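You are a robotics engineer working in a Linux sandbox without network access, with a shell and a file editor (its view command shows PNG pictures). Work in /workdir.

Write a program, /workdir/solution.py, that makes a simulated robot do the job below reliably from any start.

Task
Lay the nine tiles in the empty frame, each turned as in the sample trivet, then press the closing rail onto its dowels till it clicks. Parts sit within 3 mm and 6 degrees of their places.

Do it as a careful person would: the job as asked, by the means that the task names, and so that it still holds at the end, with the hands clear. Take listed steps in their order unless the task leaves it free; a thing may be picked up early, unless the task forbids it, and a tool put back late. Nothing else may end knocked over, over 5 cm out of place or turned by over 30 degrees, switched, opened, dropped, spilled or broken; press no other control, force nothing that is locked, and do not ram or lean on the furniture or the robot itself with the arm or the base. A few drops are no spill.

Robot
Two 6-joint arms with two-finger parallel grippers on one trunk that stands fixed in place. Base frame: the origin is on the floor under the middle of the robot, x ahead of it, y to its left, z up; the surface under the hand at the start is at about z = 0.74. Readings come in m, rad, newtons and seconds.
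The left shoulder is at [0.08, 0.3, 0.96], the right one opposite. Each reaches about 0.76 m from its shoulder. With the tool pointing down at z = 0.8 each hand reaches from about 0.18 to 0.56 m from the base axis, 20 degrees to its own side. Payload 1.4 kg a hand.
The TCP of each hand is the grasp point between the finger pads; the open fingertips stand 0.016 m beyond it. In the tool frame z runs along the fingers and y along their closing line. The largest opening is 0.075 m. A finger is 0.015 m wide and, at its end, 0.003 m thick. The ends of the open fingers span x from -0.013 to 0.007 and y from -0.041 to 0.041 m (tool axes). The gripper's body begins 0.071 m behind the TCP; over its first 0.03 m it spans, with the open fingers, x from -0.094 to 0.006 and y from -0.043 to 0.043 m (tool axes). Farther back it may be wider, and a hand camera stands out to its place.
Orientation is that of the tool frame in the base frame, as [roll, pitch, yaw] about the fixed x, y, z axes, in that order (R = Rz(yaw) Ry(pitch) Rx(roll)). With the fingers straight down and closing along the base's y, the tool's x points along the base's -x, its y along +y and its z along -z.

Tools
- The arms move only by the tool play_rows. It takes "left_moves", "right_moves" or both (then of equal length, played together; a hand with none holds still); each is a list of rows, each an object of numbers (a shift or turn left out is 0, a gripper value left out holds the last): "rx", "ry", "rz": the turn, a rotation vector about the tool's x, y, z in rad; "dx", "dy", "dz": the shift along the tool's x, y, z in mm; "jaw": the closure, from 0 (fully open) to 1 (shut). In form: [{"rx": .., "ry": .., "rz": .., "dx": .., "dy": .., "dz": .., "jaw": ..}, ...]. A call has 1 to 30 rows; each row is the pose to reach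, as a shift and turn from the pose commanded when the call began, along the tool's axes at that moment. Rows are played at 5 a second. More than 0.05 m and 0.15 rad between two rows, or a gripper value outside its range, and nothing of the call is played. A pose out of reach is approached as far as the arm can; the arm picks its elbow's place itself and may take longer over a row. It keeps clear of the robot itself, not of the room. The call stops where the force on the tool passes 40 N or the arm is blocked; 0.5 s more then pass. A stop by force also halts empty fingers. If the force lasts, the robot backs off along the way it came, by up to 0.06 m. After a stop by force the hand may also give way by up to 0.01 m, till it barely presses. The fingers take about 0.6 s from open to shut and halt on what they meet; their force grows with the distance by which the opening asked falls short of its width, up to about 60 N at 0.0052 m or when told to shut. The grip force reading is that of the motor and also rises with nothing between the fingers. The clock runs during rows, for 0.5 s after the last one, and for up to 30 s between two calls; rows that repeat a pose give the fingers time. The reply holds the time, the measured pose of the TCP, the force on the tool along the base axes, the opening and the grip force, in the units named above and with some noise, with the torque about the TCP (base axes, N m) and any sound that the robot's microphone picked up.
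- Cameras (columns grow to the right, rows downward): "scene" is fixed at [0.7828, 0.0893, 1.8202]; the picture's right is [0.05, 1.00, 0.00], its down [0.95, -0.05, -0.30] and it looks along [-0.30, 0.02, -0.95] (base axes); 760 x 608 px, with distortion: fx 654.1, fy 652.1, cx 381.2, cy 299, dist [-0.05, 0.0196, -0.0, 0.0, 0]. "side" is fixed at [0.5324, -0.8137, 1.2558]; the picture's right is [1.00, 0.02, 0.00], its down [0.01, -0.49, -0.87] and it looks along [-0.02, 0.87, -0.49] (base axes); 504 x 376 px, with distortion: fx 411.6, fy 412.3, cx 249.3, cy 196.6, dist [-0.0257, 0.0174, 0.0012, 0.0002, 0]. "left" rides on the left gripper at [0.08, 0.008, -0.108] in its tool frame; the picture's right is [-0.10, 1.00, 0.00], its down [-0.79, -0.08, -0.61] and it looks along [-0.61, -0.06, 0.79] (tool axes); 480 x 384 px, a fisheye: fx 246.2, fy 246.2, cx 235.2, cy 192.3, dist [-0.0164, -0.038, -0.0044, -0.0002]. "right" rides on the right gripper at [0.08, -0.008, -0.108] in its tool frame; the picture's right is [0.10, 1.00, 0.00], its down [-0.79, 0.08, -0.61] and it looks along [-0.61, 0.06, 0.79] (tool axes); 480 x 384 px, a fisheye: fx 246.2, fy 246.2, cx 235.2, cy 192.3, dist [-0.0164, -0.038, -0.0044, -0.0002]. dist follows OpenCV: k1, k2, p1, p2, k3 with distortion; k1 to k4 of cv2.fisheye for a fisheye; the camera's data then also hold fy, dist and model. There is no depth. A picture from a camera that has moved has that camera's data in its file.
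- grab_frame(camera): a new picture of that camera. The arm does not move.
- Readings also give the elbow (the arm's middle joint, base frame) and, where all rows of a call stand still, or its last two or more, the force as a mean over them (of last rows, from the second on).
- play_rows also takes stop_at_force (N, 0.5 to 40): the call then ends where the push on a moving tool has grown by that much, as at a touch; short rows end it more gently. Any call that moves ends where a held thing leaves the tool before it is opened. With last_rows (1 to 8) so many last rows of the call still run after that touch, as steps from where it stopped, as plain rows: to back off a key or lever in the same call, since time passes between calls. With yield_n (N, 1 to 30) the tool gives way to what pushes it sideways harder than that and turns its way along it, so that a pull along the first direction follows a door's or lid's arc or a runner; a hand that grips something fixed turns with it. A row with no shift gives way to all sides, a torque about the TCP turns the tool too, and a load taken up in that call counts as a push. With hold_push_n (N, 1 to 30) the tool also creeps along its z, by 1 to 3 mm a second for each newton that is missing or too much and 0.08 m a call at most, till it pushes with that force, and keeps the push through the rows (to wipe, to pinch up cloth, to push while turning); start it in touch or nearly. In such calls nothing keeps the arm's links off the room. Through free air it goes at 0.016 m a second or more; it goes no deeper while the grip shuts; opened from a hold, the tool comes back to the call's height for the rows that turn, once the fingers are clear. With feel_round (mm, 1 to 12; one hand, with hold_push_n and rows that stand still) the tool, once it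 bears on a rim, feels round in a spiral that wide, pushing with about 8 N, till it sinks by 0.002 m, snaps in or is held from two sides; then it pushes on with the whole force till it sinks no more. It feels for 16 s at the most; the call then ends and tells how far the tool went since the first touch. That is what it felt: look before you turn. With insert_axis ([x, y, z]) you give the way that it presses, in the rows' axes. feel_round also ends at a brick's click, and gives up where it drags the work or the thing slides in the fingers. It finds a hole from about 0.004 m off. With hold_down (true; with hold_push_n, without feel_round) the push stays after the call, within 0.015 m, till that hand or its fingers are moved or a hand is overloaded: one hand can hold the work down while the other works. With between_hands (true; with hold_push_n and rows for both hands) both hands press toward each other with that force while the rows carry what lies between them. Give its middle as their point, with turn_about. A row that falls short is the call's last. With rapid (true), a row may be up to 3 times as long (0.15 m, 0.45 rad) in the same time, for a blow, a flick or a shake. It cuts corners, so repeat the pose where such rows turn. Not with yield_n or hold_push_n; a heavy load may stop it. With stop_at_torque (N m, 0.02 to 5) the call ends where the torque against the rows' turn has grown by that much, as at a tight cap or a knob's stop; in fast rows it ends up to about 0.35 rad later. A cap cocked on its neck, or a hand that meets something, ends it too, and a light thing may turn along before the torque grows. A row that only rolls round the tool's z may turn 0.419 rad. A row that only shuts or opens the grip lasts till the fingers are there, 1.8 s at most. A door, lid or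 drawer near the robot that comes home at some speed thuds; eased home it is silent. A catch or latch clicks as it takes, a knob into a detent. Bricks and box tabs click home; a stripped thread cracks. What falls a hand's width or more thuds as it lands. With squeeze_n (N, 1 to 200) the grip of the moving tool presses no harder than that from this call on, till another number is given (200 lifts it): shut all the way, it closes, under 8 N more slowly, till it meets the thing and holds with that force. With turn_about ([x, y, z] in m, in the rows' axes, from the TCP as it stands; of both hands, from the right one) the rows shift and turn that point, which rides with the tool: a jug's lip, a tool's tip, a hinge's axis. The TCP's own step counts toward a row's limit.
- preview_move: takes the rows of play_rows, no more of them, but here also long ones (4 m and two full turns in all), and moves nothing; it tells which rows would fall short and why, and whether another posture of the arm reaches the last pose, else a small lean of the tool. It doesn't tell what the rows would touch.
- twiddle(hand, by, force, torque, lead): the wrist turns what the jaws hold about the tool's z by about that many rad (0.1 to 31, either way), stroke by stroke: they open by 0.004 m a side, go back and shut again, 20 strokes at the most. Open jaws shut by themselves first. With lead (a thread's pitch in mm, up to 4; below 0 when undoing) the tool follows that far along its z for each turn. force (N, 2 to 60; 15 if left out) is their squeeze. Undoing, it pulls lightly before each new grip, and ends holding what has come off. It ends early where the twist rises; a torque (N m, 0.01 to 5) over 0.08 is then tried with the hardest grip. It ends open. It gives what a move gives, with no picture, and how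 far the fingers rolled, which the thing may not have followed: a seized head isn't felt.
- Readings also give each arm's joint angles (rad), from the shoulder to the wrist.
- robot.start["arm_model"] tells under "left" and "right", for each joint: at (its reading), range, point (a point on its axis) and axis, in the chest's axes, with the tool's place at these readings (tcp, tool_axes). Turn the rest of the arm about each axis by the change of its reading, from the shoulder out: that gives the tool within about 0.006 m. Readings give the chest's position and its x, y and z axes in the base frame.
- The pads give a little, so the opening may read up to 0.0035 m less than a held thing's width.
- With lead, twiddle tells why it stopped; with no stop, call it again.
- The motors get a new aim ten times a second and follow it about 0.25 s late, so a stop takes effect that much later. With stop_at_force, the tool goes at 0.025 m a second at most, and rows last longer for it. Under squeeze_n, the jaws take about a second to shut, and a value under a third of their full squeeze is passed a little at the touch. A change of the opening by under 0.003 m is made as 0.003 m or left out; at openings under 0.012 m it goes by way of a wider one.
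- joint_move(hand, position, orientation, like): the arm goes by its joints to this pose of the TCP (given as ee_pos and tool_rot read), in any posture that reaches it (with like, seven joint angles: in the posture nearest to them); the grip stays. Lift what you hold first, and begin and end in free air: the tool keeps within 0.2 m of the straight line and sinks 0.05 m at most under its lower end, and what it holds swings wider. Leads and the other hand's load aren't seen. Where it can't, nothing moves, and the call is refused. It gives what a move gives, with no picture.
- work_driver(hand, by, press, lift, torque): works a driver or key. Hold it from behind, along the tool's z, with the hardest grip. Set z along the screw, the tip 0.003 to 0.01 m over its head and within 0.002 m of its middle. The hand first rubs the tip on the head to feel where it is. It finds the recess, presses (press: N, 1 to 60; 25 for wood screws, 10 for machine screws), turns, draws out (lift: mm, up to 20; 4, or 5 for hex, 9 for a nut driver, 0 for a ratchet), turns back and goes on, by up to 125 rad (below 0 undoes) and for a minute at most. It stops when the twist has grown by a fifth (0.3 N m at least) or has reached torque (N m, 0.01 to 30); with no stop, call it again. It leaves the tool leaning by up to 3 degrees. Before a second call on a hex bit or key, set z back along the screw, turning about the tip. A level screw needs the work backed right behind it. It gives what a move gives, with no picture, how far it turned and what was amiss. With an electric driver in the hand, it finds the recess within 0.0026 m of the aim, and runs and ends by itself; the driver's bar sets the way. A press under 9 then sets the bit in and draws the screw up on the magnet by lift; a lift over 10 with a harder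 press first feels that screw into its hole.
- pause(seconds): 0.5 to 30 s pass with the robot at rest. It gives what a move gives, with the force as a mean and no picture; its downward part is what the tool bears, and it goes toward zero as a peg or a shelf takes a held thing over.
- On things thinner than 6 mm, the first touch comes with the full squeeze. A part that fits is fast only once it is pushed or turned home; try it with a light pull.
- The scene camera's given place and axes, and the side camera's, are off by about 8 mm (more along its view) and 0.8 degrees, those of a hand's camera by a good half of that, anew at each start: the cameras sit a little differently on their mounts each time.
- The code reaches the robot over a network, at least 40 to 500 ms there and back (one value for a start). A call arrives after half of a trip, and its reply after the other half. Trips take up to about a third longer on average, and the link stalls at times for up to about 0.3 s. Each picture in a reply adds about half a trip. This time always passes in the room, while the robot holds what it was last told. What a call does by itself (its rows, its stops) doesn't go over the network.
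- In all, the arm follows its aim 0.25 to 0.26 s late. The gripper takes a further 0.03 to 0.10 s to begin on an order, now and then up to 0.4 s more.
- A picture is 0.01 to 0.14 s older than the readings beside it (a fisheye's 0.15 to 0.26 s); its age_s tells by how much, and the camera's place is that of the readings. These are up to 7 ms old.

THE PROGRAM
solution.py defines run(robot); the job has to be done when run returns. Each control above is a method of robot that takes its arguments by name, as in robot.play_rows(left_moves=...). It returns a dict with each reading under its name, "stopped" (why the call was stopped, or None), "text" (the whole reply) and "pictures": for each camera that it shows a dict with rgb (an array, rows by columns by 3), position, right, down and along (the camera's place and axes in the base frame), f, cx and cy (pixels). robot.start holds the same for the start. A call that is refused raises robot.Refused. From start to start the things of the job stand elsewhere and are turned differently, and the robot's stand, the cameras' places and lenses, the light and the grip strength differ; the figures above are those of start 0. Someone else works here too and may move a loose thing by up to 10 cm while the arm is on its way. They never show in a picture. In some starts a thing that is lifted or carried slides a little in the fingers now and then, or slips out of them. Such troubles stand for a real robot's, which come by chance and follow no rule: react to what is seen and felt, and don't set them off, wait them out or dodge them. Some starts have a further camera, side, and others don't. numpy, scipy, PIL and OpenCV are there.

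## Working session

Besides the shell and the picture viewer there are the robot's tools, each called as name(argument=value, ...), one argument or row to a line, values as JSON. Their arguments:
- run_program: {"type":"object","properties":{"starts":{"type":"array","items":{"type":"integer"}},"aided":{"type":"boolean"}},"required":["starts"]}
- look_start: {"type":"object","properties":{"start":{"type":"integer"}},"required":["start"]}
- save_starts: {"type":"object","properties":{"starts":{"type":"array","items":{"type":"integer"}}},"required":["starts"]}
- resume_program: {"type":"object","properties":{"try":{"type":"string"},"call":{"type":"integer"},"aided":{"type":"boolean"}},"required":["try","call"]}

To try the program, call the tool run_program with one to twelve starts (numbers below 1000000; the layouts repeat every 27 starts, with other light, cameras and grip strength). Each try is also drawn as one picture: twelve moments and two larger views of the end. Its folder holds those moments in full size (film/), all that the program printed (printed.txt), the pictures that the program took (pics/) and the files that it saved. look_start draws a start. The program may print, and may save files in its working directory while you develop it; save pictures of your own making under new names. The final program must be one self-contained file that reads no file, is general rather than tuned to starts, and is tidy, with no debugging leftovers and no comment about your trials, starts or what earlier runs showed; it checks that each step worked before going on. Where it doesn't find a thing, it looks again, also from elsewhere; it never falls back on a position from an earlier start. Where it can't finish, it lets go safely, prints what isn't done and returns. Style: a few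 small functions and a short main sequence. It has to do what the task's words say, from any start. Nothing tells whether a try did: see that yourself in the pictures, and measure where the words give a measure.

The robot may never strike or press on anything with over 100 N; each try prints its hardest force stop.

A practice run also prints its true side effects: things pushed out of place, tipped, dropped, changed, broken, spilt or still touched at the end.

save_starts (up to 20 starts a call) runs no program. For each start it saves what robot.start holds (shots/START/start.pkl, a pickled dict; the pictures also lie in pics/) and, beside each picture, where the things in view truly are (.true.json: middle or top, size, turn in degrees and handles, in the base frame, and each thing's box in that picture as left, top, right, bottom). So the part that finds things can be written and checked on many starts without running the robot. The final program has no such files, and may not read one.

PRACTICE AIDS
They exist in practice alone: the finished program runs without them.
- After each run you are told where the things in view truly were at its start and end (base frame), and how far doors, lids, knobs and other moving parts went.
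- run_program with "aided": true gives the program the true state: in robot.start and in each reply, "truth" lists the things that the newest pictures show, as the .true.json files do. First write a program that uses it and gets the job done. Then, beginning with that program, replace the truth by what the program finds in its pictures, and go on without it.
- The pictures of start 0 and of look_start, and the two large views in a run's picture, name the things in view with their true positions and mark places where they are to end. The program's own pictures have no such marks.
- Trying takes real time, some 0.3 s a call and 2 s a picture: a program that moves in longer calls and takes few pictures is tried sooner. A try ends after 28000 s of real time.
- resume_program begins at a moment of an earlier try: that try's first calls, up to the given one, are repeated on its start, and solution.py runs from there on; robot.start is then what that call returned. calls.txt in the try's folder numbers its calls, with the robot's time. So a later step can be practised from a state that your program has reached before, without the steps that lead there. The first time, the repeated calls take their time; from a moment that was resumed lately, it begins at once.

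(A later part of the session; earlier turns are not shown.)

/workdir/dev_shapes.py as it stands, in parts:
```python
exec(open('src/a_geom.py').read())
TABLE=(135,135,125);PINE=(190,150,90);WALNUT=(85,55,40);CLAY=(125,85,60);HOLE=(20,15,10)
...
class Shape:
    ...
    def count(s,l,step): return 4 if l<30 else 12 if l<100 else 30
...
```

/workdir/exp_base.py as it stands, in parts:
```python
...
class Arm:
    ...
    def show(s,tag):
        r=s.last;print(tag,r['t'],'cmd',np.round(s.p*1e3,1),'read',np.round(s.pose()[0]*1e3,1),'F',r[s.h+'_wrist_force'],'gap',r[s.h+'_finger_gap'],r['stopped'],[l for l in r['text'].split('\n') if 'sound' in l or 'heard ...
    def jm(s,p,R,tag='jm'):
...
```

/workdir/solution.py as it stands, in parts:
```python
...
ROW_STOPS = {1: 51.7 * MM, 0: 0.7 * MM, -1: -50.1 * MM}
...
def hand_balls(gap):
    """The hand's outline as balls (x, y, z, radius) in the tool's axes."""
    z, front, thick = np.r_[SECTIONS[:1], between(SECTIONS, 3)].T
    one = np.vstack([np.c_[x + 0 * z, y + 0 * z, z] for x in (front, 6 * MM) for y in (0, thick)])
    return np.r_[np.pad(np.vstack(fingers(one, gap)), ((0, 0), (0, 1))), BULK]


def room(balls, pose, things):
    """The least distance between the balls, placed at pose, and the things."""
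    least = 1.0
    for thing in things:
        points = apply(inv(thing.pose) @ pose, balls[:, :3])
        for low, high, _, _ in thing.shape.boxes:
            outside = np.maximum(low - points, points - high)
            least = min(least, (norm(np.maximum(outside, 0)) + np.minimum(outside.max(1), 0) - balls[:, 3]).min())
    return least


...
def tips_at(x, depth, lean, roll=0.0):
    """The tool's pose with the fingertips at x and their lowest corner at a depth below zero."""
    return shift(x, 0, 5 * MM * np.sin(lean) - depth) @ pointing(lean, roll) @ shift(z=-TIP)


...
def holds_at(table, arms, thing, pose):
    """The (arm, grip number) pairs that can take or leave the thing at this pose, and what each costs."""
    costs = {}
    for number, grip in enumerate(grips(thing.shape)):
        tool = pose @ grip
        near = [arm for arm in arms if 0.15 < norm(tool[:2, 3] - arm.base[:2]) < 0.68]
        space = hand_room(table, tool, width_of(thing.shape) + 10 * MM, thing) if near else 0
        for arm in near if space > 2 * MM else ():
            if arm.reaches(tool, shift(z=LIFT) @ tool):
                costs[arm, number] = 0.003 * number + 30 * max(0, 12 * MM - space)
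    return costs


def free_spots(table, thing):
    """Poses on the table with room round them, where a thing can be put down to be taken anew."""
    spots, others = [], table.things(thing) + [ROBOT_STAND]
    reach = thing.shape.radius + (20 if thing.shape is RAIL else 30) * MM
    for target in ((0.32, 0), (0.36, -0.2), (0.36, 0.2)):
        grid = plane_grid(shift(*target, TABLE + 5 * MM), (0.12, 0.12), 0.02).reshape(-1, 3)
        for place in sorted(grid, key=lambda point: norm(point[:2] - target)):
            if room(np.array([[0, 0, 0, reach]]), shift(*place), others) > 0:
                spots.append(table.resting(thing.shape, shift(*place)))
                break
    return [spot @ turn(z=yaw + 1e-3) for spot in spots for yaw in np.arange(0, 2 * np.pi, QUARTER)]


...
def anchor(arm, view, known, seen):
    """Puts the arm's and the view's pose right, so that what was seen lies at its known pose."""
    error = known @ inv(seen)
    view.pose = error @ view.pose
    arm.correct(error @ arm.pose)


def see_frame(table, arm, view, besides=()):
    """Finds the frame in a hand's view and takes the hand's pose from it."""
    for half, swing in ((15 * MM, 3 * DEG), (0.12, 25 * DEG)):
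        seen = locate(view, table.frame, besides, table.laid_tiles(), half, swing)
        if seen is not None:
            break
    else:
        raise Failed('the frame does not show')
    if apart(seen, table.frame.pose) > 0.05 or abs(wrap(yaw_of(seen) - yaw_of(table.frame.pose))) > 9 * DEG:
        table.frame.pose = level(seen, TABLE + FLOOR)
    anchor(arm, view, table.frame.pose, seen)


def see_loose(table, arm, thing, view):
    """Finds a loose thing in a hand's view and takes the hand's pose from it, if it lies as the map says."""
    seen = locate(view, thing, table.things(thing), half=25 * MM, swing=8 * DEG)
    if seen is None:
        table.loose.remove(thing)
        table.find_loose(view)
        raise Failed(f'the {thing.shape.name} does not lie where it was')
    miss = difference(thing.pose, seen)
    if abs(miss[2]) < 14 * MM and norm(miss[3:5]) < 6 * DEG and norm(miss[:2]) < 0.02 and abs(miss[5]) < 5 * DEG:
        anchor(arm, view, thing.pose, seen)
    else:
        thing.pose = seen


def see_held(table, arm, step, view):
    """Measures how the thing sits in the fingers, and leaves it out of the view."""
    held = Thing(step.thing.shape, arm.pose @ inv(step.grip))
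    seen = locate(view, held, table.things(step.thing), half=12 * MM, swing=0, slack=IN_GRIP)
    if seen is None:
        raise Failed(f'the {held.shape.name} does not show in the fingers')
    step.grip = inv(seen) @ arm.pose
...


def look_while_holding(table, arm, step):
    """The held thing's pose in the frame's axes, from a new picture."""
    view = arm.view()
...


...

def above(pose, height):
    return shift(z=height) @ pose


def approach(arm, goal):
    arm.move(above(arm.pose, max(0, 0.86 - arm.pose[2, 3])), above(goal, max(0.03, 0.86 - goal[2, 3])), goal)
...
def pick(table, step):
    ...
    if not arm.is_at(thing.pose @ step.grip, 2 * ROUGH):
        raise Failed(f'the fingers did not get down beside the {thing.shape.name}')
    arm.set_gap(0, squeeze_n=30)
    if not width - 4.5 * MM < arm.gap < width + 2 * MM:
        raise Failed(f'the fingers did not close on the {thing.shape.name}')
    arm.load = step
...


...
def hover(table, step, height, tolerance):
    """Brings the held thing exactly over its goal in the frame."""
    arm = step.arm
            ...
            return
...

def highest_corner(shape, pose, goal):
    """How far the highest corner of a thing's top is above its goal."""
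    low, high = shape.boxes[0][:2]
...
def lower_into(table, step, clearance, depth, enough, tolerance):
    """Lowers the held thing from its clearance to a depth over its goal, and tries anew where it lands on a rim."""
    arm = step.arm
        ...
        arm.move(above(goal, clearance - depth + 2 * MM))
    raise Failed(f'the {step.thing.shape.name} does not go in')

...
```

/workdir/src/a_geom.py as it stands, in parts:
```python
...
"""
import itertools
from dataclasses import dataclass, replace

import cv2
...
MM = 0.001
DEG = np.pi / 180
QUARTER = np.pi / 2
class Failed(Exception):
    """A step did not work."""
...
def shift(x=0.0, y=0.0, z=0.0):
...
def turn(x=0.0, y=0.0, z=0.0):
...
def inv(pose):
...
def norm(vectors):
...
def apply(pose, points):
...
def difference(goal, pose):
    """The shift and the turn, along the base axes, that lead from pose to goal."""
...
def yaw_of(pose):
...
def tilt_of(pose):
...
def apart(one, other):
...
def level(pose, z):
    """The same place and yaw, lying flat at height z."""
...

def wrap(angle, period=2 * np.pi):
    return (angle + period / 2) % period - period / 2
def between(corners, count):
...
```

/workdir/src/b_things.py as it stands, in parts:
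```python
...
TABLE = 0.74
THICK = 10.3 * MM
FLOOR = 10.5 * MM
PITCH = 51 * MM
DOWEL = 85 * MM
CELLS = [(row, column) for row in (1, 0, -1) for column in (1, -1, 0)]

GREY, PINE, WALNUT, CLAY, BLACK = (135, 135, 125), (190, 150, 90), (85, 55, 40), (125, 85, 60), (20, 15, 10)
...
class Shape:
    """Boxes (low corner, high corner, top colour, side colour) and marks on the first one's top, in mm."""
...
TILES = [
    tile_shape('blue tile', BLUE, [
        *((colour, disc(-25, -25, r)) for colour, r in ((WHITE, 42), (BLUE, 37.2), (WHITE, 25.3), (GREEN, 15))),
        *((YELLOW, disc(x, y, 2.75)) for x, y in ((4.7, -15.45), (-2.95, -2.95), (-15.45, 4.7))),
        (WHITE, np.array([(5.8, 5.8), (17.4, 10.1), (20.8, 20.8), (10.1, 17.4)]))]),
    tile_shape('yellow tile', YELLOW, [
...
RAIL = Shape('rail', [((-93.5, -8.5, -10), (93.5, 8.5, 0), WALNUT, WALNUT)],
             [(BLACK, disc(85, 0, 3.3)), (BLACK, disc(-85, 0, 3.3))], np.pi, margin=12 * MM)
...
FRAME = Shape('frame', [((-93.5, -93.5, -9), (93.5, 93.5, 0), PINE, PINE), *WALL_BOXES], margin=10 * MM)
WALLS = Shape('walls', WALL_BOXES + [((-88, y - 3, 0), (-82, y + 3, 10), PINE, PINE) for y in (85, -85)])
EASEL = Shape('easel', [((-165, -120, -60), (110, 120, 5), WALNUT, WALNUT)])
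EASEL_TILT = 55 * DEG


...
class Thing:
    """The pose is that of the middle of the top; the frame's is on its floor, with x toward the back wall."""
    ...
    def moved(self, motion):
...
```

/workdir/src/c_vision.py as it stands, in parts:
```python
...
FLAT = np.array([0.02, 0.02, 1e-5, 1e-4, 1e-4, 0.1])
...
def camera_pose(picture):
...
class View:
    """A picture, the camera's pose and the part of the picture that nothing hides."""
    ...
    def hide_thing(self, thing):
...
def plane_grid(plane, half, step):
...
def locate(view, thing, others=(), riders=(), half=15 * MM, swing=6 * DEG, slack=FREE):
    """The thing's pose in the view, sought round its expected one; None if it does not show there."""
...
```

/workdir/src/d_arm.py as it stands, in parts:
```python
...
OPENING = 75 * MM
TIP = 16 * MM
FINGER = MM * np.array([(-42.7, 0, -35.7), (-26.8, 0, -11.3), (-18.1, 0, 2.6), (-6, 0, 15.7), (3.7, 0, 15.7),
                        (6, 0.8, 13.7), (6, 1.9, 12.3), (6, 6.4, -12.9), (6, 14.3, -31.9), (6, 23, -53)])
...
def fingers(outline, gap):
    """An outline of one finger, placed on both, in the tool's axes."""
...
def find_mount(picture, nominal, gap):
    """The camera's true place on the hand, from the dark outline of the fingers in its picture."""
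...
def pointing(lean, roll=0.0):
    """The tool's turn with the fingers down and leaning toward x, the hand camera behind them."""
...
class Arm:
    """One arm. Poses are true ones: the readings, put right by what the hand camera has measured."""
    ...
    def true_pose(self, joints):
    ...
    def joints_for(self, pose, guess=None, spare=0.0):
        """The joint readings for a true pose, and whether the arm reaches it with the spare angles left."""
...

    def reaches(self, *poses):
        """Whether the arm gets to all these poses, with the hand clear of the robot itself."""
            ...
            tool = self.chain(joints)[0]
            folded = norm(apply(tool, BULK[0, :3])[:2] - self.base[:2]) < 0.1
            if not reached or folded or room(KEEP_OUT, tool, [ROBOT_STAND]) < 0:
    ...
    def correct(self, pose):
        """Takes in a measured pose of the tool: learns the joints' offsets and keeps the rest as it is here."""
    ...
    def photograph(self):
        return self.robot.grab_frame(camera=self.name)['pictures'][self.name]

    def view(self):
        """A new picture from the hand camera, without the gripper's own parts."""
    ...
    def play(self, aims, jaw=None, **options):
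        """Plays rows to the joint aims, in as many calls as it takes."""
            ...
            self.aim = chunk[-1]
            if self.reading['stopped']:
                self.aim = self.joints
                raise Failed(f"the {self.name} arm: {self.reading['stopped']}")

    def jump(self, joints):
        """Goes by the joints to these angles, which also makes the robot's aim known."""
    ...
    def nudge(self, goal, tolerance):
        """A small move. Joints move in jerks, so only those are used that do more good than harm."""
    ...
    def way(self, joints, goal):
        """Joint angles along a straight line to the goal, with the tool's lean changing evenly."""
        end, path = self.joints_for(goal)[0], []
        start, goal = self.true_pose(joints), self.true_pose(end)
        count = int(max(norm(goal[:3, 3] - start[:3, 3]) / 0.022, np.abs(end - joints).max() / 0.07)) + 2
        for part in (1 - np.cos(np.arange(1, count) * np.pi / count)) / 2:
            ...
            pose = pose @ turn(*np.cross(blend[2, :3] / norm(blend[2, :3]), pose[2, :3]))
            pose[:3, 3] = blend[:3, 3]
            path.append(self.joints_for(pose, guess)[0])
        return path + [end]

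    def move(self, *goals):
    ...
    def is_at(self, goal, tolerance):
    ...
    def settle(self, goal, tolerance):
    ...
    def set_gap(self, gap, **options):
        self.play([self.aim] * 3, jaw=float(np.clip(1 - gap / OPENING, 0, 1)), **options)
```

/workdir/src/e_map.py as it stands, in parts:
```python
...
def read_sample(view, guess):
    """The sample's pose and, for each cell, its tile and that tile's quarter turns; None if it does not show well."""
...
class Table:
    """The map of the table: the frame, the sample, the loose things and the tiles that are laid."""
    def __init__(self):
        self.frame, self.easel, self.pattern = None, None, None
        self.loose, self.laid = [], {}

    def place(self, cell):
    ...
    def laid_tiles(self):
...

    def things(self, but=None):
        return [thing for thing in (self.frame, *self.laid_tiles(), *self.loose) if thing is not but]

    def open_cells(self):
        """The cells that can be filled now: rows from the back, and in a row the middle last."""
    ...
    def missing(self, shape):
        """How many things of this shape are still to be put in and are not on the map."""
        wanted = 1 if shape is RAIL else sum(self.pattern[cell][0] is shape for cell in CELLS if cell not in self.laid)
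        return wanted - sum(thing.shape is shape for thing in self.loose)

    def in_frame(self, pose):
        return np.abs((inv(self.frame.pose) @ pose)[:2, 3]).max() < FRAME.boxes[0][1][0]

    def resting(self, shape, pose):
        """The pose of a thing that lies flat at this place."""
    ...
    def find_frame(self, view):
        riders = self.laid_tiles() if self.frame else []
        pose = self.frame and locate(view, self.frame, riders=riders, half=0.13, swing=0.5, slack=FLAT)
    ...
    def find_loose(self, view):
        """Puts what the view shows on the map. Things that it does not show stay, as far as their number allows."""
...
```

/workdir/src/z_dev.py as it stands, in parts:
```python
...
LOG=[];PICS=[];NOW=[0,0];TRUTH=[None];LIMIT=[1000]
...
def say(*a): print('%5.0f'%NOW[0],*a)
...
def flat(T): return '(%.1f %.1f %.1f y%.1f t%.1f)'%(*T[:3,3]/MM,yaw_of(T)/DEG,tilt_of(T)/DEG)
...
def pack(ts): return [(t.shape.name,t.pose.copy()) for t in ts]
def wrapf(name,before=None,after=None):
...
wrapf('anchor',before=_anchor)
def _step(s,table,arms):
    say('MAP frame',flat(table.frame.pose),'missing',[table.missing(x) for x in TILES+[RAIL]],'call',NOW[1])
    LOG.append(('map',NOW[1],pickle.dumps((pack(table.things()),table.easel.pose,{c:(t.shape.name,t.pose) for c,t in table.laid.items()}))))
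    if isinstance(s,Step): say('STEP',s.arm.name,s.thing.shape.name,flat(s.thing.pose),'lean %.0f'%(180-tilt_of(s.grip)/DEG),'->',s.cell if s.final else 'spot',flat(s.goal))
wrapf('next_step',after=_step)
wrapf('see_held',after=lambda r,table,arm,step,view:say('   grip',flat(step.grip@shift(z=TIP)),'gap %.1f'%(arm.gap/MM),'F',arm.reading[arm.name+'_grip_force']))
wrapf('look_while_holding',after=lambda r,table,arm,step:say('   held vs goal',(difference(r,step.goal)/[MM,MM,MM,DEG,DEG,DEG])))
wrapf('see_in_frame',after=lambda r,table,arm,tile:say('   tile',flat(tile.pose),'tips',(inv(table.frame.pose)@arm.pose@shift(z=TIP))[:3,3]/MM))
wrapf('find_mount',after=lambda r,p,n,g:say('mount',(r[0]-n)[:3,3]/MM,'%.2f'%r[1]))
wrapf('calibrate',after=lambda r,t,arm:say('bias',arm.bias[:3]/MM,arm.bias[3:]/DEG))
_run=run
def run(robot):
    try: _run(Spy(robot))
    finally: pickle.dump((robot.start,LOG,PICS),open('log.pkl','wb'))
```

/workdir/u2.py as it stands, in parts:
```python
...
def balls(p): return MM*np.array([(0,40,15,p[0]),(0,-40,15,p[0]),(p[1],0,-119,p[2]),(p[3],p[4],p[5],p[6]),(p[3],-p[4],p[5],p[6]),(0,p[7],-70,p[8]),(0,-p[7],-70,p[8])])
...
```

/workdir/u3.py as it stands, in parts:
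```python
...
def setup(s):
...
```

```bash
cd /workdir; cp -r src src_v1; python - <<'E'
def sub(f,a,b):
    s=open(f).read();assert a in s,(f,a);open(f,'w').write(s.replace(a,b))
f='src/d_arm.py'
sub(f,'''            if self.reading['stopped']:
                self.aim = self.joints
                raise Failed(f"the {self.name} arm: {self.reading['stopped']}")
''','''            if self.reading['stopped'] or 'out of reach' in self.reading['text']:
                self.aim = self.joints
                raise Failed(f"the {self.name} arm: {self.reading['stopped'] or 'a place is out of reach'}")
''')
sub(f,'''        """Joint angles along a straight line to the goal, with the tool's lean changing evenly."""
        end, path = self.joints_for(goal)[0], []
        start, goal = self.true_pose(joints), self.true_pose(end)
''','''        """Joint angles along a line to the goal, straight except near the shoulder, with the lean changing evenly."""
        end, path = self.joints_for(goal)[0], []
        start, goal = self.true_pose(joints), self.true_pose(end)
        least = min(0.3, self.distance(start), self.distance(goal))
''')
sub(f,'''            pose[:3, 3] = blend[:3, 3]
''','''            pose[:3, 3] = blend[:3, 3]
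            pose[:2, 3] += (pose[:2, 3] - self.base[:2]) * max(0, least / self.distance(pose) - 1)
''')
sub(f,'''    def reaches(self, *poses):''','''    def distance(self, pose):
        return norm(pose[:2, 3] - self.base[:2])

    def bearing(self, pose):
        return np.arctan2(*(pose[:2, 3] - self.base[:2])[::-1])

    def reaches(self, *poses):''')
sub(f,"folded = norm(apply(tool, BULK[0, :3])[:2] - self.base[:2]) < 0.1","folded = self.distance(tool @ shift(*BULK[0, :3])) < 0.1")
sub('src/a_geom.py','''def wrap(''','''def above(pose, height):
    return shift(z=height) @ pose


def wrap(''')
E
cat > src/f_plan.py <<'E'

# ---------------------------------------------------------------- planning

LEANS = DEG * np.array([20, 10, 30, 0, 38, -10])
LIFT = 45 * MM
SECTIONS = MM * np.array([(15.7, -6, 2.5), (2.6, -18, 4), (-11.3, -27, 6.4), (-35.7, -43, 16), (-55, -94, 24)])
BULK = MM * np.array([(88, 8, -119, 20), (88, -8, -119, 20), (-44, 0, -100, 48), (-44, 0, -150, 45), (-44, 0, -210, 55)])
KEEP_OUT = MM * np.array([(x, side * y, z, radius) for side in (1, -1) for x, y, z, radius in
                          ((0, 40, 15, 52), (0, 40, -70, 55), (-61, 27, -40, 71), (70, 0, -119, 74))])
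ROBOT_STAND = Thing(Shape('stand', [((-150, -450, 0), (145, 450, 70), BLACK, BLACK)]), shift(z=TABLE))


@dataclass
class Step:
    """One thing to do, and the skill that does it. The grip is the tool's pose in the axes of the thing."""
    skill: callable
    arm: Arm
    thing: Thing
    grip: np.ndarray
    goal: np.ndarray = None
    cell: tuple = None


def hand_balls(gap):
    """The hand's outline as balls (x, y, z, radius) in the tool's axes."""
    z, front, thick = np.r_[SECTIONS[:1], between(SECTIONS, 3)].T
    one = np.vstack([np.c_[x + 0 * z, y + 0 * z, z] for x in (front, 6 * MM) for y in (0, thick)])
    return np.r_[np.pad(np.vstack(fingers(one, gap)), ((0, 0), (0, 1))), BULK]


def room(balls, pose, things):
    """The least distance between the balls, placed at pose, and the things."""
    least = 1.0
    for thing in things:
        points = apply(inv(thing.pose) @ pose, balls[:, :3])
        for low, high, _, _ in thing.shape.boxes:
            outside = np.maximum(low - points, points - high)
            least = min(least, (norm(np.maximum(outside, 0)) + np.minimum(outside.max(1), 0) - balls[:, 3]).min())
    return least


def obstacles(table, pose, but):
    """What is in the way at this place. Within the frame, its floor does not count."""
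    frame = Thing(WALLS, table.frame.pose) if table.in_frame(pose) else table.frame
    return [frame, *(thing for thing in table.things(but) if thing is not table.frame)]


def hand_room(table, pose, gap, but=None):
    over_table = (apply(pose, BULK[:, :3])[:, 2] - BULK[:, 3]).min() - TABLE
    return min(over_table - 8 * MM, room(hand_balls(gap), pose, obstacles(table, pose, but)),
               room(hand_balls(gap), pose, [table.easel]) - 10 * MM)


def tips_at(x, depth, lean, roll=0.0):
    """The tool's pose with the fingertips at x and their lowest corner at a depth below zero."""
    return shift(x, 0, 5 * MM * abs(np.sin(lean)) - depth) @ pointing(lean, roll) @ shift(z=-TIP)


def width_of(shape):
    return 2 * shape.boxes[0][1][1]


def grips(shape):
    """The ways to hold a thing, the best first."""
    if shape is RAIL:
        return [turn(z=side * np.pi) @ tips_at(x, 5.5 * MM, lean)
                for x in (0, -35 * MM, 35 * MM, -65 * MM) for lean in np.sort(LEANS[:-1]) for side in range(2)]
    return [turn(z=side * QUARTER) @ tips_at(-13 * MM, 7 * MM, lean) for lean in LEANS for side in range(4)]


def pusher(lean):
    """The grip in which the front edges of the fingers touch a tile's near face."""
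    tool = tips_at(0, 5.5 * MM, lean)
    edge = apply(tool, FINGER[3::-1])
    return shift(-25 * MM - max(edge[0, 0], np.interp(0, edge[:, 2], edge[:, 0]))) @ tool


def launch_of(cell):
    """Where a tile is lowered: outer ones a finger's room from the wall, middle ones half way into their gap."""
    return shift(ROW_STOPS[cell[0]] - (5 if cell[1] else 28) * MM, cell[1] * 42.5 * MM, THICK)


def reaching(table, arms, choices, *poses):
    """The first arm and grip that serve at all these poses in the frame, with room to rise."""
    for grip, arm in itertools.product(choices, sorted(arms, key=lambda arm: arm.distance(table.frame.pose))):
        tools = [table.frame.pose @ pose @ grip for pose in poses]
        if arm.reaches(*tools, above(tools[-1], LIFT)):
            return arm, grip
    raise Failed('no arm reaches a place in the frame')


def holds_at(table, arms, thing, pose):
    """The (arm, grip number) pairs that can take or leave the thing at this pose, and what each costs."""
    costs = {}
    for number, grip in enumerate(grips(thing.shape)):
        tool = pose @ grip
        near = [arm for arm in arms if 0.15 < arm.distance(tool) < 0.68]
        space = hand_room(table, tool, width_of(thing.shape) + 10 * MM, thing) if near else 0
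        for arm in near if space > 2 * MM else ():
            if arm.reaches(tool, above(tool, LIFT)):
                costs[arm, number] = 0.003 * number + 30 * max(0, 12 * MM - space) + table.grudge(arm, tool)
    return costs


def free_spots(table, thing):
    """Poses on the table with room round them, where a thing can be put down to be taken anew."""
    spots, others = [], table.things(thing) + [ROBOT_STAND]
    reach = thing.shape.radius + (20 if thing.shape is RAIL else 30) * MM
    for target in ((0.32, 0), (0.36, -0.2), (0.36, 0.2)):
        grid = plane_grid(shift(*target, TABLE + 5 * MM), (0.12, 0.12), 0.02).reshape(-1, 3)
        for place in sorted(grid, key=lambda point: norm(point[:2] - target)):
            if room(np.array([[0, 0, 0, reach]]), shift(*place), others) > 0:
                spots.append(table.resting(thing.shape, shift(*place)))
                break
    return [spot @ turn(z=yaw + 1e-3) for spot in spots for yaw in np.arange(0, 2 * np.pi, QUARTER)]


def last_steps(table, arms, thing, cell):
    """The steps that put a tile in its cell or the rail on its dowels, with their costs, by (arm, grip number)."""
    if cell:
        goals = [launch_of(cell) @ turn(z=table.pattern[cell][1] * QUARTER + yaw)
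                 for yaw in np.arange(0, 2 * np.pi - 0.1, thing.shape.period)]
    else:
        goals = [RAIL_SEAT, RAIL_SEAT @ turn(z=np.pi)]
    steps = {}
    for (number, grip), goal, arm in itertools.product(enumerate(grips(thing.shape)), goals, arms):
        tool = table.frame.pose @ goal @ grip
        suits = (goal @ grip)[1, 1] > 0.9 if cell else tilt_of(tool) > 155 * DEG and abs(grip[0, 3]) < 0.05
        if suits and arm.reaches(tool, above(tool, LIFT), shift(8 * MM) @ tool):
            steps[arm, number] = 0.0, Step(lay_tile if cell else set_rail, arm, thing, grip, goal, cell)
    return steps


def relay_steps(table, thing, spots, onward=None):
    """The steps that leave the thing at a spot from which one of the onward steps can be made."""
    steps = {}
    for spot, holds in spots:
        costs = [0] if onward is None else [onward[hold][0] + holds[hold] for hold in holds.keys() & onward.keys()]
        for (arm, number), cost in holds.items() if costs else ():
            cost += 1 + min(costs) + 0.5 * apart(spot, table.frame.pose)
            if cost < steps.get((arm, number), [np.inf])[0]:
                steps[arm, number] = cost, Step(put_down, arm, thing, grips(thing.shape)[number], spot)
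    return steps


def first_steps(table, arms, things, cell, aside=False):
    """The (cost, step) pairs that start one of these things on its way to a cell, to the dowels or aside."""
    starts = [(thing, holds_at(table, arms, thing, thing.pose)) for thing in things]
    ahead, spots = None if aside else last_steps(table, arms, things[0], cell), None
    for _ in range(4 * any(holds for _, holds in starts)):
        options = [(ahead[hold][0] + holds[hold] + apart(thing.pose, table.frame.pose), replace(ahead[hold][1], thing=thing))
                   for thing, holds in starts for hold in holds if hold in (ahead or ())]
        if options:
            return options
        spots = spots or [(spot, holds_at(table, arms, things[0], spot)) for spot in free_spots(table, things[0])]
        ahead = relay_steps(table, things[0], spots, ahead)
    return []


def drag_steps(table, arms, thing):
    """The (cost, step) pairs that slide a thing, under closed fingertips, to where it is easier to take."""
    def awkward(pose):
        return (max(0, min(arm.distance(pose) for arm in arms) - 0.53) + max(0, 0.3 - pose[0, 3])
                + 0.1 * table.in_frame(pose, thing.shape.radius))

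    outline = np.pad(thing.shape.points[thing.shape.points[:, 2] < 0] * [1, 1, 0.3], ((0, 0), (0, 1)))
    slides = []
    for angle, length in itertools.product(np.arange(0, 360, 20) * DEG, (0.03, 0.06, 0.09, 0.13)):
        way = length * np.array([np.cos(angle), np.sin(angle)])
        space = min(room(outline, shift(*part * way) @ thing.pose, [table.easel, *obstacles(table, thing.pose, thing)])
                    for part in np.arange(length, 0.005, -0.015) / length)
        end = shift(*way) @ thing.pose
        slides.append((awkward(end) + 0.2 * length + 8 * max(0, 12 * MM - space), end))
    options = []
    for arm, lean, roll in itertools.product(arms, DEG * np.array([25, 0, 40, 50, 56]), (QUARTER, -QUARTER)):
        point = apply(inv(thing.pose), arm.base) * [1, 1, 0]
        inset = thing.shape.boxes[0][1] * (0.7, 0, 0) if thing.shape is RAIL else 12 * MM
        grip = shift(*np.clip(point, -inset, inset)) @ turn(z=arm.bearing(thing.pose) - yaw_of(thing.pose)) @ tips_at(0, 0, lean, roll)
        start = thing.pose @ grip
        if hand_room(table, start, 0, thing) > 3 * MM and arm.reaches(start, above(start, 30 * MM)):
            for cost, end in sorted(slides, key=lambda slide: slide[0])[:12]:
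                if hand_room(table, end @ grip, 0, thing) > 3 * MM and arm.reaches(end @ grip):
                    options.append((cost + 0.02 * lean + table.grudge(arm, start), Step(drag, arm, thing, grip, end)))
                    break
    return options


def mending_step(table, arms):
    """A push for a laid tile that is short of its cell, or the spreading of a row that has no room for its middle."""
    for (row, column), tile in sorted(table.laid.items()):
        x, y = tile.pose[:2, 3]
        if table.is_short((row, column)) and (row - 1, column) not in table.laid:
            arm, grip = reaching(table, arms, map(pusher, LEANS[[2, 0, 4, 1]]),
                                 shift(x - 10 * MM, y, THICK), shift(ROW_STOPS[row], y, THICK))
            return Step(push_home, arm, tile, grip, cell=(row, column))
    for row in ROW_STOPS:
        if table.is_narrow(row):
            place = shift(ROW_STOPS[row], 0, THICK)
            arm, grip = reaching(table, arms, [tips_at(4 * MM, 6 * MM, lean) for lean in LEANS], place)
            return Step(spread_row, arm, table.frame, place @ grip, cell=(row, 0))
    return None


def moving_step(table, arms):
    """The best step that clears the frame of a stray thing, or else brings on a tile, or at last the rail."""
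    strays = [thing for thing in table.loose if table.is_stray(thing)]
    needs = [(cell, [thing for thing in table.loose if thing.shape is (table.pattern[cell][0] if cell else RAIL)])
             for cell in table.open_cells() or [None]]
    needs = [(None, strays[:1])] if strays else [(cell, things) for cell, things in needs if things]
    options = [option for cell, things in needs for option in first_steps(table, arms, things, cell, bool(strays))]
    options = options or [option for _, things in needs for thing in things for option in drag_steps(table, arms, thing)]
    return min(options, key=lambda option: option[0], default=(0, None))[1]
E
cat > src/g_skills.py <<'E'

# ---------------------------------------------------------------- looking with a hand

ROUGH = np.array([1.5 * MM, 1.5 * MM, 1.6 * MM, 2 * DEG, 2 * DEG, 1.5 * DEG])
FINE = np.array([0.7 * MM, 0.7 * MM, 1.3 * MM, 1.2 * DEG, 1.2 * DEG, 0.6 * DEG])
LENGTHWISE = np.array([0.7 * MM, 1.5 * MM, 1.4 * MM, 2 * DEG, 2 * DEG, 1.2 * DEG])
IN_GRIP = np.array([0.01, 0.01, 0.005, 0.1, 0.1, 0.05])


def anchor(arm, view, known, seen):
    """Puts the arm's and the view's pose right, so that what was seen lies at its known pose."""
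    error = known @ inv(seen)
    view.pose = error @ view.pose
    arm.correct(error @ arm.pose)


def see_frame(table, arm, view, besides=()):
    """Finds the frame in a hand's view and takes the hand's pose from it."""
    for half, swing in ((15 * MM, 3 * DEG), (0.12, 25 * DEG)):
        seen = locate(view, table.frame, besides, table.laid_things(), half, swing)
        if seen is not None:
            break
    else:
        raise Failed('the frame does not show')
    if apart(seen, table.frame.pose) > 0.05 or abs(wrap(yaw_of(seen) - yaw_of(table.frame.pose))) > 9 * DEG:
        table.frame.pose = level(seen, TABLE + FLOOR)
    anchor(arm, view, table.frame.pose, seen)


def see_loose(table, arm, thing):
    """Finds a loose thing with the hand's camera and takes the hand's pose from it, if it lies as the map says."""
    view = arm.view()
    seen = locate(view, thing, table.things(thing), half=25 * MM, swing=8 * DEG)
    if seen is None:
        table.loose.remove(thing)
        table.find_loose(view)
        raise Failed(f'the {thing.shape.name} does not lie where it was')
    miss = difference(thing.pose, seen)
    if abs(miss[2]) < 14 * MM and norm(miss[3:5]) < 6 * DEG and norm(miss[:2]) < 0.02 and abs(miss[5]) < 5 * DEG:
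        anchor(arm, view, thing.pose, seen)
    else:
        thing.pose = seen


def see_held(table, step, view):
    """Measures how the thing sits in the fingers, and leaves it out of the view."""
    held = Thing(step.thing.shape, step.arm.pose @ inv(step.grip))
    seen = locate(view, held, table.things(step.thing), half=12 * MM, swing=0, slack=IN_GRIP)
    if seen is None:
        raise Failed(f'the {held.shape.name} does not show in the fingers')
    step.grip = inv(seen) @ step.arm.pose
    view.hide_thing(Thing(held.shape, seen))


def look_while_holding(table, step):
    """The held thing's pose in the frame's axes, from a new picture."""
    view = step.arm.view()
    see_held(table, step, view)
    see_frame(table, step.arm, view)
    return inv(table.frame.pose) @ step.arm.pose @ inv(step.grip)


def see_laid(table, arm, *cells):
    """Measures the tiles of these cells. One that does not show counts as loose again."""
    view = arm.view()
    see_frame(table, arm, view)
    for cell in cells:
        tile = table.laid.pop(cell)
        expected = tile.moved(table.frame.pose)
        seen = locate(view, expected, [table.frame, *table.laid_things()], half=14 * MM, swing=6 * DEG, slack=FLAT)
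        if seen is None or not table.suits(Thing(tile.shape, seen), cell):
            table.loose.append(expected if seen is None else Thing(tile.shape, seen))
            raise Failed(f'the {tile.shape.name} does not lie in its cell')
        tile.pose = inv(table.frame.pose) @ seen
        table.laid[cell] = tile


# ---------------------------------------------------------------- moving things

def approach(arm, goal):
    arm.move(above(arm.pose, max(0, 0.86 - arm.pose[2, 3])), above(goal, max(0, 0.84 - goal[2, 3])), goal)


def park(arm):
    pose = shift(0.23, 0.44 * np.sign(arm.base[1]), 0.97) @ pointing(0)
    if not arm.is_at(pose, 20 * ROUGH):
        approach(arm, pose)


def pick(table, step):
    arm, thing = step.arm, step.thing
    width = width_of(thing.shape)
    gaps = width + MM * np.array([24, 18, 14, 10])
    gap = next((g for g in gaps if hand_room(table, thing.pose @ step.grip, g, thing) > 6 * MM), gaps[-1])
    arm.set_gap(OPENING)
    approach(arm, above(thing.pose @ step.grip, LIFT))
    see_loose(table, arm, thing)
    arm.move(above(thing.pose @ step.grip, 15 * MM))
    see_loose(table, arm, thing)
    arm.set_gap(gap)
    arm.settle(above(thing.pose @ step.grip, 13 * MM), ROUGH)
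    arm.settle(thing.pose @ step.grip, ROUGH * [1, 1, 0.7, 1, 1, 1])
    if not arm.is_at(thing.pose @ step.grip, 2 * ROUGH):
        raise Failed(f'the fingers did not get down beside the {thing.shape.name}')
    arm.set_gap(0, squeeze_n=30)
    if not width - 4.5 * MM < arm.gap < width + 2 * MM:
        raise Failed(f'the fingers did not close on the {thing.shape.name}')
    arm.load = step
    arm.move(above(arm.pose, LIFT))
    see_held(table, step, arm.view())


def release(table, step):
    step.thing.pose = table.resting(step.thing.shape, step.arm.pose @ inv(step.grip))
    step.arm.load = None
    step.arm.set_gap(width_of(step.thing.shape) + 8 * MM)
    step.arm.move(above(step.arm.pose, LIFT))


def put_down(table, step):
    """Carries a thing to a spot on the table."""
    if not step.arm.load:
        pick(table, step)
    step.arm.move(above(step.goal @ step.grip, LIFT))
    step.arm.move(above(step.goal @ step.grip, -3 * MM))
    release(table, step)


def drag(table, step):
    """Presses lightly on a thing's top with closed fingertips and slides it along."""
    arm, thing = step.arm, step.thing
    arm.set_gap(0, squeeze_n=10)
    approach(arm, above(thing.pose @ step.grip, 30 * MM))
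    see_loose(table, arm, thing)
    arm.move(above(thing.pose @ step.grip, 10 * MM))
    see_loose(table, arm, thing)
    arm.settle(above(thing.pose @ step.grip, 5 * MM), 1.5 * ROUGH)
    start, end = (above(pose @ step.grip, -10 * MM) for pose in (thing.pose, step.goal))
    arm.move(start, *(shift(*part * (end - start)[:3, 3]) @ start for part in (1 / 3, 2 / 3, 1)), above(end, LIFT))
    thing.pose = step.goal


def hover(table, step, height, tolerance):
    """Brings the held thing exactly over its goal in the frame."""
    for _ in range(6):
        look_while_holding(table, step)
        goal = above(table.frame.pose @ step.goal, height) @ step.grip
        if step.arm.is_at(goal, 1.3 * tolerance):
            return
        step.arm.settle(goal, tolerance)


def highest_corner(shape, pose, goal):
    """How far the highest corner of a thing's top is above its goal."""
    low, high = shape.boxes[0][:2]
    return apply(inv(goal) @ pose, list(itertools.product((low[0], high[0]), (low[1], high[1]), [0])))[:, 2].max()


def lower_into(table, step, clearance, depth, enough, tolerance):
    """Lowers the held thing from its clearance to a depth over its goal, and tries anew where it lands on a rim."""
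    arm = step.arm
    arm.move(above(table.frame.pose @ step.goal @ step.grip, LIFT - FLOOR))
    for _ in range(8):
        hover(table, step, clearance, tolerance)
        goal = above(table.frame.pose @ step.goal, depth) @ step.grip
        arm.move(goal)
        for _ in range(3):
            if arm.pose[2, 3] > goal[2, 3] + 1.2 * MM:
                arm.nudge(goal, tolerance)
        if highest_corner(step.thing.shape, look_while_holding(table, step), step.goal) < enough:
            return
        arm.move(above(goal, clearance - depth + 2 * MM))
    raise Failed(f'the {step.thing.shape.name} does not go in')


def lay_tile(table, step):
    pick(table, step)
    lower_into(table, step, 14.5 * MM, 1 * MM, 4.5 * MM, ROUGH if step.cell[1] else FINE)
    if step.cell[1]:
        step.goal = shift(ROW_STOPS[step.cell[0]] - step.goal[0, 3]) @ step.goal
        step.arm.settle(table.frame.pose @ step.goal @ step.grip, LENGTHWISE)
        hover(table, step, 0.5 * MM, LENGTHWISE)
    release(table, step)
    table.adopt(step.thing, step.cell)
    see_laid(table, step.arm, step.cell)


def push_home(table, step):
    """Pushes a laid tile with two fingertips toward the back wall, till it is in line with its row."""
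    arm, tile, stop = step.arm, step.thing, ROW_STOPS[step.cell[0]]

    def behind(x):
        return table.frame.pose @ shift(x, tile.pose[1, 3], THICK) @ step.grip

    def pushed_to():
        return (inv(table.frame.pose) @ arm.pose @ inv(step.grip))[0, 3]

    arm.set_gap(24 * MM)
    approach(arm, above(behind(tile.pose[0, 3] - 9 * MM), 18 * MM))
    see_laid(table, arm, step.cell)
    arm.settle(above(behind(tile.pose[0, 3] - 7 * MM), 10 * MM), ROUGH)
    arm.settle(behind(tile.pose[0, 3] - 6 * MM), ROUGH)
    slack = 0.0
    for _ in range(8):
        x = tile.pose[0, 3]
        if x > stop - 0.7 * MM:
            break
        if x < stop - 10 * MM:
            arm.move(behind(stop - 5 * MM + slack))
        else:
            arm.nudge(behind(stop + slack), LENGTHWISE)
        tile.pose = shift(max(0, pushed_to() - slack - x)) @ tile.pose
        see_laid(table, arm, step.cell)
        if tile.pose[0, 3] > x + 1.5 * MM or pushed_to() - tile.pose[0, 3] > slack:
            slack = pushed_to() - tile.pose[0, 3]
    arm.move(shift(-8 * MM, 0, 4 * MM) @ arm.pose, shift(-10 * MM, 0, LIFT) @ arm.pose)
    see_laid(table, arm, step.cell)


def spread_row(table, step):
    """Opens the fingers between a row's outer tiles, which sets both against the walls."""
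    arm, cells = step.arm, [(step.cell[0], 1), (step.cell[0], -1)]
    arm.set_gap(14 * MM)
    approach(arm, above(table.frame.pose @ step.grip, 20 * MM))
    see_laid(table, arm, *cells)
    arm.settle(above(table.frame.pose @ step.grip, 11 * MM), ROUGH)
    arm.settle(table.frame.pose @ step.grip, ROUGH * [1.5, 0.7, 0.8, 1, 1, 1])
    for gap in (36 * MM, 43 * MM, 50 * MM, 30 * MM):
        arm.set_gap(gap)
    arm.move(above(arm.pose, LIFT))
    for cell in cells:
        table.laid[cell].pose[1, 3] = cell[1] * PITCH
    see_laid(table, arm, *cells)


def set_rail(table, step):
    pick(table, step)
    lower_into(table, step, 13 * MM, 5.5 * MM, 8 * MM, FINE * [1, 1, 1, 0.7, 0.7, 0.5])
    release(table, step)
    step.thing.pose = above(table.frame.pose @ step.goal, 3 * MM)
    table.adopt(step.thing, 'rail')


def see_rail(table, arm):
    """Measures the rail on its dowels."""
    view, rail = arm.view(), table.rail
    see_frame(table, arm, view)
    seen = locate(view, rail.moved(table.frame.pose), [table.frame, *table.laid_tiles()], half=10 * MM, swing=2 * DEG)
    if seen is not None:
        rail.pose = inv(table.frame.pose) @ seen
    return seen


def press_rail(table, step):
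    arm = step.arm
    arm.set_gap(60 * MM)
    approach(arm, above(table.frame.pose @ step.grip, 35 * MM))
    see_rail(table, arm)
    arm.settle(above(table.frame.pose @ step.grip, 10 * MM), ROUGH)
    top = arm.joints
    for force in (8, 14, 20, 26, 30):
        arm.play([arm.aim] * 25, hold_push_n=force)
        say('press', force, arm.reading[arm.name + '_wrist_force'], flat(inv(table.frame.pose) @ arm.pose @ shift(z=TIP)))
        see_rail(table, arm)
        if 'click' in arm.reading['text']:
            break
    arm.jump(top)
    arm.move(above(table.frame.pose @ step.grip, 35 * MM))
    see_rail(table, arm)
    table.closed = True
E
cat > src/h_main.py <<'E'

# ---------------------------------------------------------------- the job

def scene_view(robot):
    picture = robot.grab_frame(camera='scene')['pictures']['scene']
    return View(picture, camera_pose(picture))


def calibrate(table, arm):
    """Measures how the camera sits on the hand, and lets the arm learn its errors from views of the frame."""
    toward, views = arm.bearing(table.frame.pose), 0
    for heading, lean, back in ((-0.5, 0.45, 0.12), (-1.4, 0.2, 0.14), (0, 0.4, 0.18), (-1, 0.5, 0.1)):
        pose = level(table.frame.pose, 0.85) @ turn(z=toward) @ shift(-back) @ turn(z=heading * toward) @ pointing(lean)
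        for _ in range(8):
            if not arm.reaches(pose):
                pose = shift(-0.02 * np.cos(toward), -0.02 * np.sin(toward)) @ pose
        approach(arm, pose)
        if arm.mount is not None or arm.measure_mount():
            with suppress(Failed):
                see_frame(table, arm, arm.view())
                views += 1
        if views == 2:
            return park(arm)
    raise Failed(f'the {arm.name} camera does not see the frame')


def survey(robot, table, arms):
    for arm in arms:
        park(arm)
    view = scene_view(robot)
    table.find_frame(view)
    table.find_loose(view)


def next_step(table, arms):
    if table.rail:
        arm, grip = reaching(table, arms, [tips_at(0, 0, lean) for lean in DEG * np.array([0, 8, 16, 24])], level(RAIL_SEAT, 0.01) @ turn(z=-QUARTER))
        return Step(press_rail, arm, table.rail, shift(*RAIL_SEAT[:3, 3]) @ grip)
    return mending_step(table, arms) or moving_step(table, arms)


def let_go(table, arm):
    """After a mishap: sets down what the hand still holds, and takes the hand away."""
    step = arm.load
    if step and arm.gap > width_of(step.thing.shape) - 5 * MM:
        arm.move(above(arm.pose, max(0, TABLE + 0.06 - arm.pose[2, 3])))
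        for spot in sorted(free_spots(table, step.thing), key=lambda spot: apart(spot, arm.pose)):
            if arm.reaches(spot @ step.grip, above(spot @ step.grip, LIFT)):
                put_down(table, replace(step, goal=spot))
                break
    arm.load = None
    arm.set_gap(min(OPENING, arm.gap + 8 * MM))
    park(arm)
    arm.jump(arm.joints)


def run(robot):
    arms, table = [Arm(robot, name) for name in ('right', 'left')], Table()
    for arm in arms:
        arm.jump(arm.joints)
        park(arm)
        arm.set_gap(OPENING)
    view = scene_view(robot)
    table.find_frame(view)
    pose, table.pattern = read_sample(view, shift(0.25, 0, 0.12) @ table.frame.pose @ turn(y=-EASEL_TILT))
    table.easel = Thing(EASEL, pose)
    for arm in arms:
        calibrate(table, arm)
    step, mishaps = None, 0
    for _ in range(LIMIT[0]):
        if not (step and step.skill in (lay_tile, set_rail)):
            survey(robot, table, arms)
        step = next_step(table, arms)
        if step is None:
            print('no step')
            return
        for arm in arms:
            if arm is not step.arm:
                park(arm)
        try:
            step.skill(table, step)
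        except Failed as mishap:
            print('MISHAP', mishap)
            table.mishaps.append((step.arm, step.thing.pose @ step.grip))
            let_go(table, step.arm)
            step = None
            if len(table.mishaps) > 3:
                return
        if table.closed:
            break
    for arm in arms:
        park(arm)
E
python - <<'E'
def sub(f,a,b):
    s=open(f).read();assert a in s,(f,a);open(f,'w').write(s.replace(a,b))
sub('src/a_geom.py','import itertools\n','import itertools\nfrom contextlib import suppress\n')
sub('src/b_things.py',"CELLS = [","ROW_STOPS = {1: 51.5 * MM, 0: 0.7 * MM, -1: -50 * MM}\nCELLS = [")
sub('src/b_things.py',"EASEL_TILT = 55 * DEG","EASEL_TILT = 55 * DEG\nRAIL_SEAT = shift(-DOWEL, 0, 10 * MM) @ turn(z=QUARTER)")
f='src/d_arm.py'
sub(f,'''    def view(self):''','''    def measure_mount(self):
        picture = self.photograph()
        mount, contrast = find_mount(picture, inv(self.read_pose) @ camera_pose(picture), self.gap)
        self.mount = mount if contrast > 0.6 else None
        return self.mount is not None

    def view(self):''')
sub(f,'''        self.play([self.aim] * 3, jaw=float(np.clip(1 - gap / OPENING, 0, 1)), **options)''','''        if abs(gap - self.gap) > 2 * MM:
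            self.play([self.aim] * 3, jaw=float(np.clip(1 - gap / OPENING, 0, 1)), **options)''')
f='src/e_map.py'
sub(f,"        self.loose, self.laid = [], {}\n","        self.loose, self.laid, self.rail, self.closed = [], {}, None, False\n        self.mishaps = []\n")
sub(f,'''    def things(self, but=None):
        return [thing for thing in (self.frame, *self.laid_tiles(), *self.loose) if thing is not but]
''','''    def laid_things(self):
        return self.laid_tiles() + ([self.rail.moved(self.frame.pose)] if self.rail else [])

    def things(self, but=None):
        return [thing for thing in (self.frame, *self.laid_things(), *self.loose) if thing is not but]

    def suits(self, tile, cell):
        """Whether a tile is the cell's kind, is turned its way and lies in line to be pushed or spread into it."""
        miss = difference(inv(self.frame.pose) @ tile.pose, self.place(cell))
        return (tile.shape is self.pattern[cell][0] and -40 * MM < miss[0] < 5 * MM and abs(miss[1]) < 14 * MM
                and abs(wrap(miss[5], tile.shape.period)) < 10 * DEG)

    def adopt(self, thing, cell):
        self.loose.remove(thing)
        if thing.shape is RAIL:
            self.rail = thing.moved(inv(self.frame.pose))
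        else:
            self.laid[cell] = thing.moved(inv(self.frame.pose))

    def is_short(self, cell):
        return self.laid[cell].pose[0, 3] < ROW_STOPS[cell[0]] - 1.3 * MM

    def is_narrow(self, row):
        outer = [self.laid[cell].pose[1, 3] for cell in ((row, 1), (row, -1)) if cell in self.laid]
        return len(outer) == 2 and (row, 0) not in self.laid and outer[0] - outer[1] < 101.8 * MM

    def is_stray(self, thing):
        return self.in_frame(thing.pose, 20 * MM)

    def grudge(self, arm, tool):
        """A cost for taking hold as in a step that went wrong."""
        return sum(0.4 for other, pose in self.mishaps
                   if other is arm and apart(pose, tool) < 0.01 and norm(difference(pose, tool)[3:]) < 6 * DEG)
''')
sub(f,'''    def in_frame(self, pose):
        return np.abs((inv(self.frame.pose) @ pose)[:2, 3]).max() < FRAME.boxes[0][1][0]''','''    def in_frame(self, pose, margin=0.0):
        return np.abs((inv(self.frame.pose) @ pose)[:2, 3]).max() < FRAME.boxes[0][1][0] + margin''')
sub(f,"wanted = 1 if shape is RAIL else","wanted = int(not self.rail) if shape is RAIL else")
sub(f,"riders = self.laid_tiles() if self.frame else []","riders = self.laid_things() if self.frame else []")
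f='src/z_dev.py'
s=open(f).read();i=s.index("def _step");j=s.index("_run=run")
s=s[:i]+'''def _step(s,table,arms):
    say('MAP frame',flat(table.frame.pose),'missing',[table.missing(x) for x in TILES+[RAIL]],'call',NOW[1])
    LOG.append(('map',NOW[1],pickle.dumps((pack(table.things()),table.easel.pose,{c:(t.shape.name,t.pose) for c,t in table.laid.items()}))))
    if isinstance(s,Step): say('STEP',s.skill.__name__,s.arm.name,s.thing.shape.name,flat(s.thing.pose),'lean %.0f'%(180-tilt_of(s.grip)/DEG),'->',s.cell,flat(s.goal) if s.goal is not None else '')
wrapf('next_step',after=_step)
wrapf('see_held',after=lambda r,table,step,view:say('   grip',flat(step.grip@shift(z=TIP)),'gap %.1f'%(step.arm.gap/MM),'F',step.arm.reading[step.arm.name+'_grip_force']))
wrapf('look_while_holding',after=lambda r,table,step:say('   held vs goal',(difference(r,step.goal)/[MM,MM,MM,DEG,DEG,DEG])))
wrapf('see_laid',after=lambda r,table,arm,*cells:say('   tile',*[flat(table.laid[c].pose) for c in cells],'tips',(inv(table.frame.pose)@arm.pose@shift(z=TIP))[:3,3]/MM))
wrapf('see_rail',after=lambda r,table,arm:say('   rail',flat(table.rail.pose),difference(table.rail.pose,level(table.rail.pose,0))[3:5]/DEG))
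wrapf('find_mount',after=lambda r,p,n,g:say('mount',(r[0]-n)[:3,3]/MM,'%.2f'%r[1]))
wrapf('calibrate',after=lambda r,t,arm:say('bias',arm.bias[:3]/MM,arm.bias[3:]/DEG))
_sg=Arm.set_gap
def _set_gap(a,g,**k):
    _sg(a,g,**k)
    if 33*MM<g<52*MM: say('   gap asked %.1f got %.1f F %.1f'%(g/MM,a.gap/MM,a.reading[a.name+'_grip_force']))
Arm.set_gap=_set_gap
'''+s[j:]
s=s.replace("    finally: pickle","    finally: print('\\n'*3+' '*1500);pickle")
open(f,'w').write(s)
E
cat > t9.py <<'E'
exec(open('u3.py').read().split("if __name__")[0])
for s in map(int,sys.argv[1:]) if sys.argv[1:] else range(27):
    st,arms,tb=setup(s)
    out=[];t0=time.time()
    for i in range(45):
        step=next_step(tb,arms)
        if not isinstance(step,Step):
            out.append('STUCK '+str([(x.shape.name[0],(x.pose[:2,3]*1e3).round()) for x in tb.loose])+str(tb.open_cells()));break
        k=step.skill.__name__
        out.append(step.arm.name[0]+dict(lay_tile='*',set_rail='=',put_down='',drag='D',push_home='p',spread_row='s',press_rail='P')[k]+'%.0f'%((180-tilt_of(step.grip)/DEG)/10))
        if k=='press_rail': break
        if k in('lay_tile','set_rail'):
            step.thing.pose=tb.frame.pose@shift(5*MM*(k=='lay_tile'))@step.goal;tb.adopt(step.thing,step.cell)
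        elif k=='push_home': step.thing.pose[0,3]=ROW_STOPS[step.cell[0]]
        elif k=='spread_row':
            for c in(1,-1): tb.laid[step.cell[0],c].pose[1,3]=c*.0515
        else:
            if k=='drag': out.append(str((step.thing.pose[:2,3]/MM).round())+str((step.goal[:2,3]/MM).round()))
            step.thing.pose=step.goal
    print(s,len(out),' '.join(out),'%.0fs'%(time.time()-t0),flush=True)
E
(timeout 500 python t9.py 0 9 14 19 21 > /tmp/a.txt 2>&1 &  timeout 500 python t9.py 23 10 1 5 12 >/tmp/b.txt 2>&1; wait); cat /tmp/a.txt /tmp/b.txt
```

```text
0 21 l*2 r2 l*2 ls2 l*1 lp3 r*2 r2 l*2 ls2 l*2 lp3 l*2 l*2 ls2 lD4 [701. 374.][571. 374.] l*2 lp3 r=1 lP0 8s
9 19 l*3 r*2 rs2 l*3 rp3 r*3 l2 r*1 rs2 l*4 rp3 l*2 r1 r*2 rs2 r*2 rp3 r=0 rP0 10s
14 25 r*3 r2 r*3 rs3 r*2 rp3 l*3 r3 r*2 rs2 r*2 rp3 l2 r*2 rD4 [ 719. -259.][ 597. -303.] r2 r*2 rs2 rD4 [680. -16.][580.  68.] l*3 rp3 r=0 rP0 16s
19 24 r*3 l2 r*2 rs3 r*2 rp3 r*2 l2 r*2 rs2 r*3 rp3 l*3 lD5 [766. 157.][644. 201.] l4 r*2 rs2 rD4 [ 745. -374.][ 615. -374.] r*2 rp3 r=0 rP0 13s
21 23 l*2 r2 l*2 ls2 r*3 lp3 l*2 r*3 ls2 l*2 lp3 l*2 lD4 [728. 277.][598. 277.] l2 l*2 ls2 l*2 lp3 rD2 [ 680. -173.][ 550. -173.] r=1 lP0 10s
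23 27 r*2 r2 r*2 rs2 r2 r*2 rp3 r*2 rD2 [ 691. -343.][ 569. -299.] r*2 rs2 rD4 [681. -23.][559.  21.] r*3 rp3 r*2 r2 r*1 rs2 lD4 [737. 145.][615. 189.] l2 r*2 rp3 r=0 rP0 16s
10 21 r*3 l2 r*2 rs2 r*2 rp3 r*2 r3 r*0 rs2 r*4 rp3 r*2 rD4 [654.  54.][532.  98.] l*2 rs2 l*3 rp3 r=0 rP0 12s
1 21 r*2 l2 r*2 rs2 r*2 rp3 r*3 l2 r*2 rs2 r*0 rp3 l*3 l2 r*1 rs2 r4 l*3 rp3 r=2 rP0 15s
5 23 r*3 l1 r*2 rs3 r2 r*2 rp3 r*4 r4 l*3 rs2 r*2 rp3 l2 r*2 l2 r*2 rs2 l2 r*2 rp3 r=0 rP0 19s
12 18 r*3 r*2 rs3 r*2 rp3 l*4 l*2 rs2 l*3 rp3 r*2 l4 r*2 rs2 r*2 rp3 r=0 rP0 5s
```

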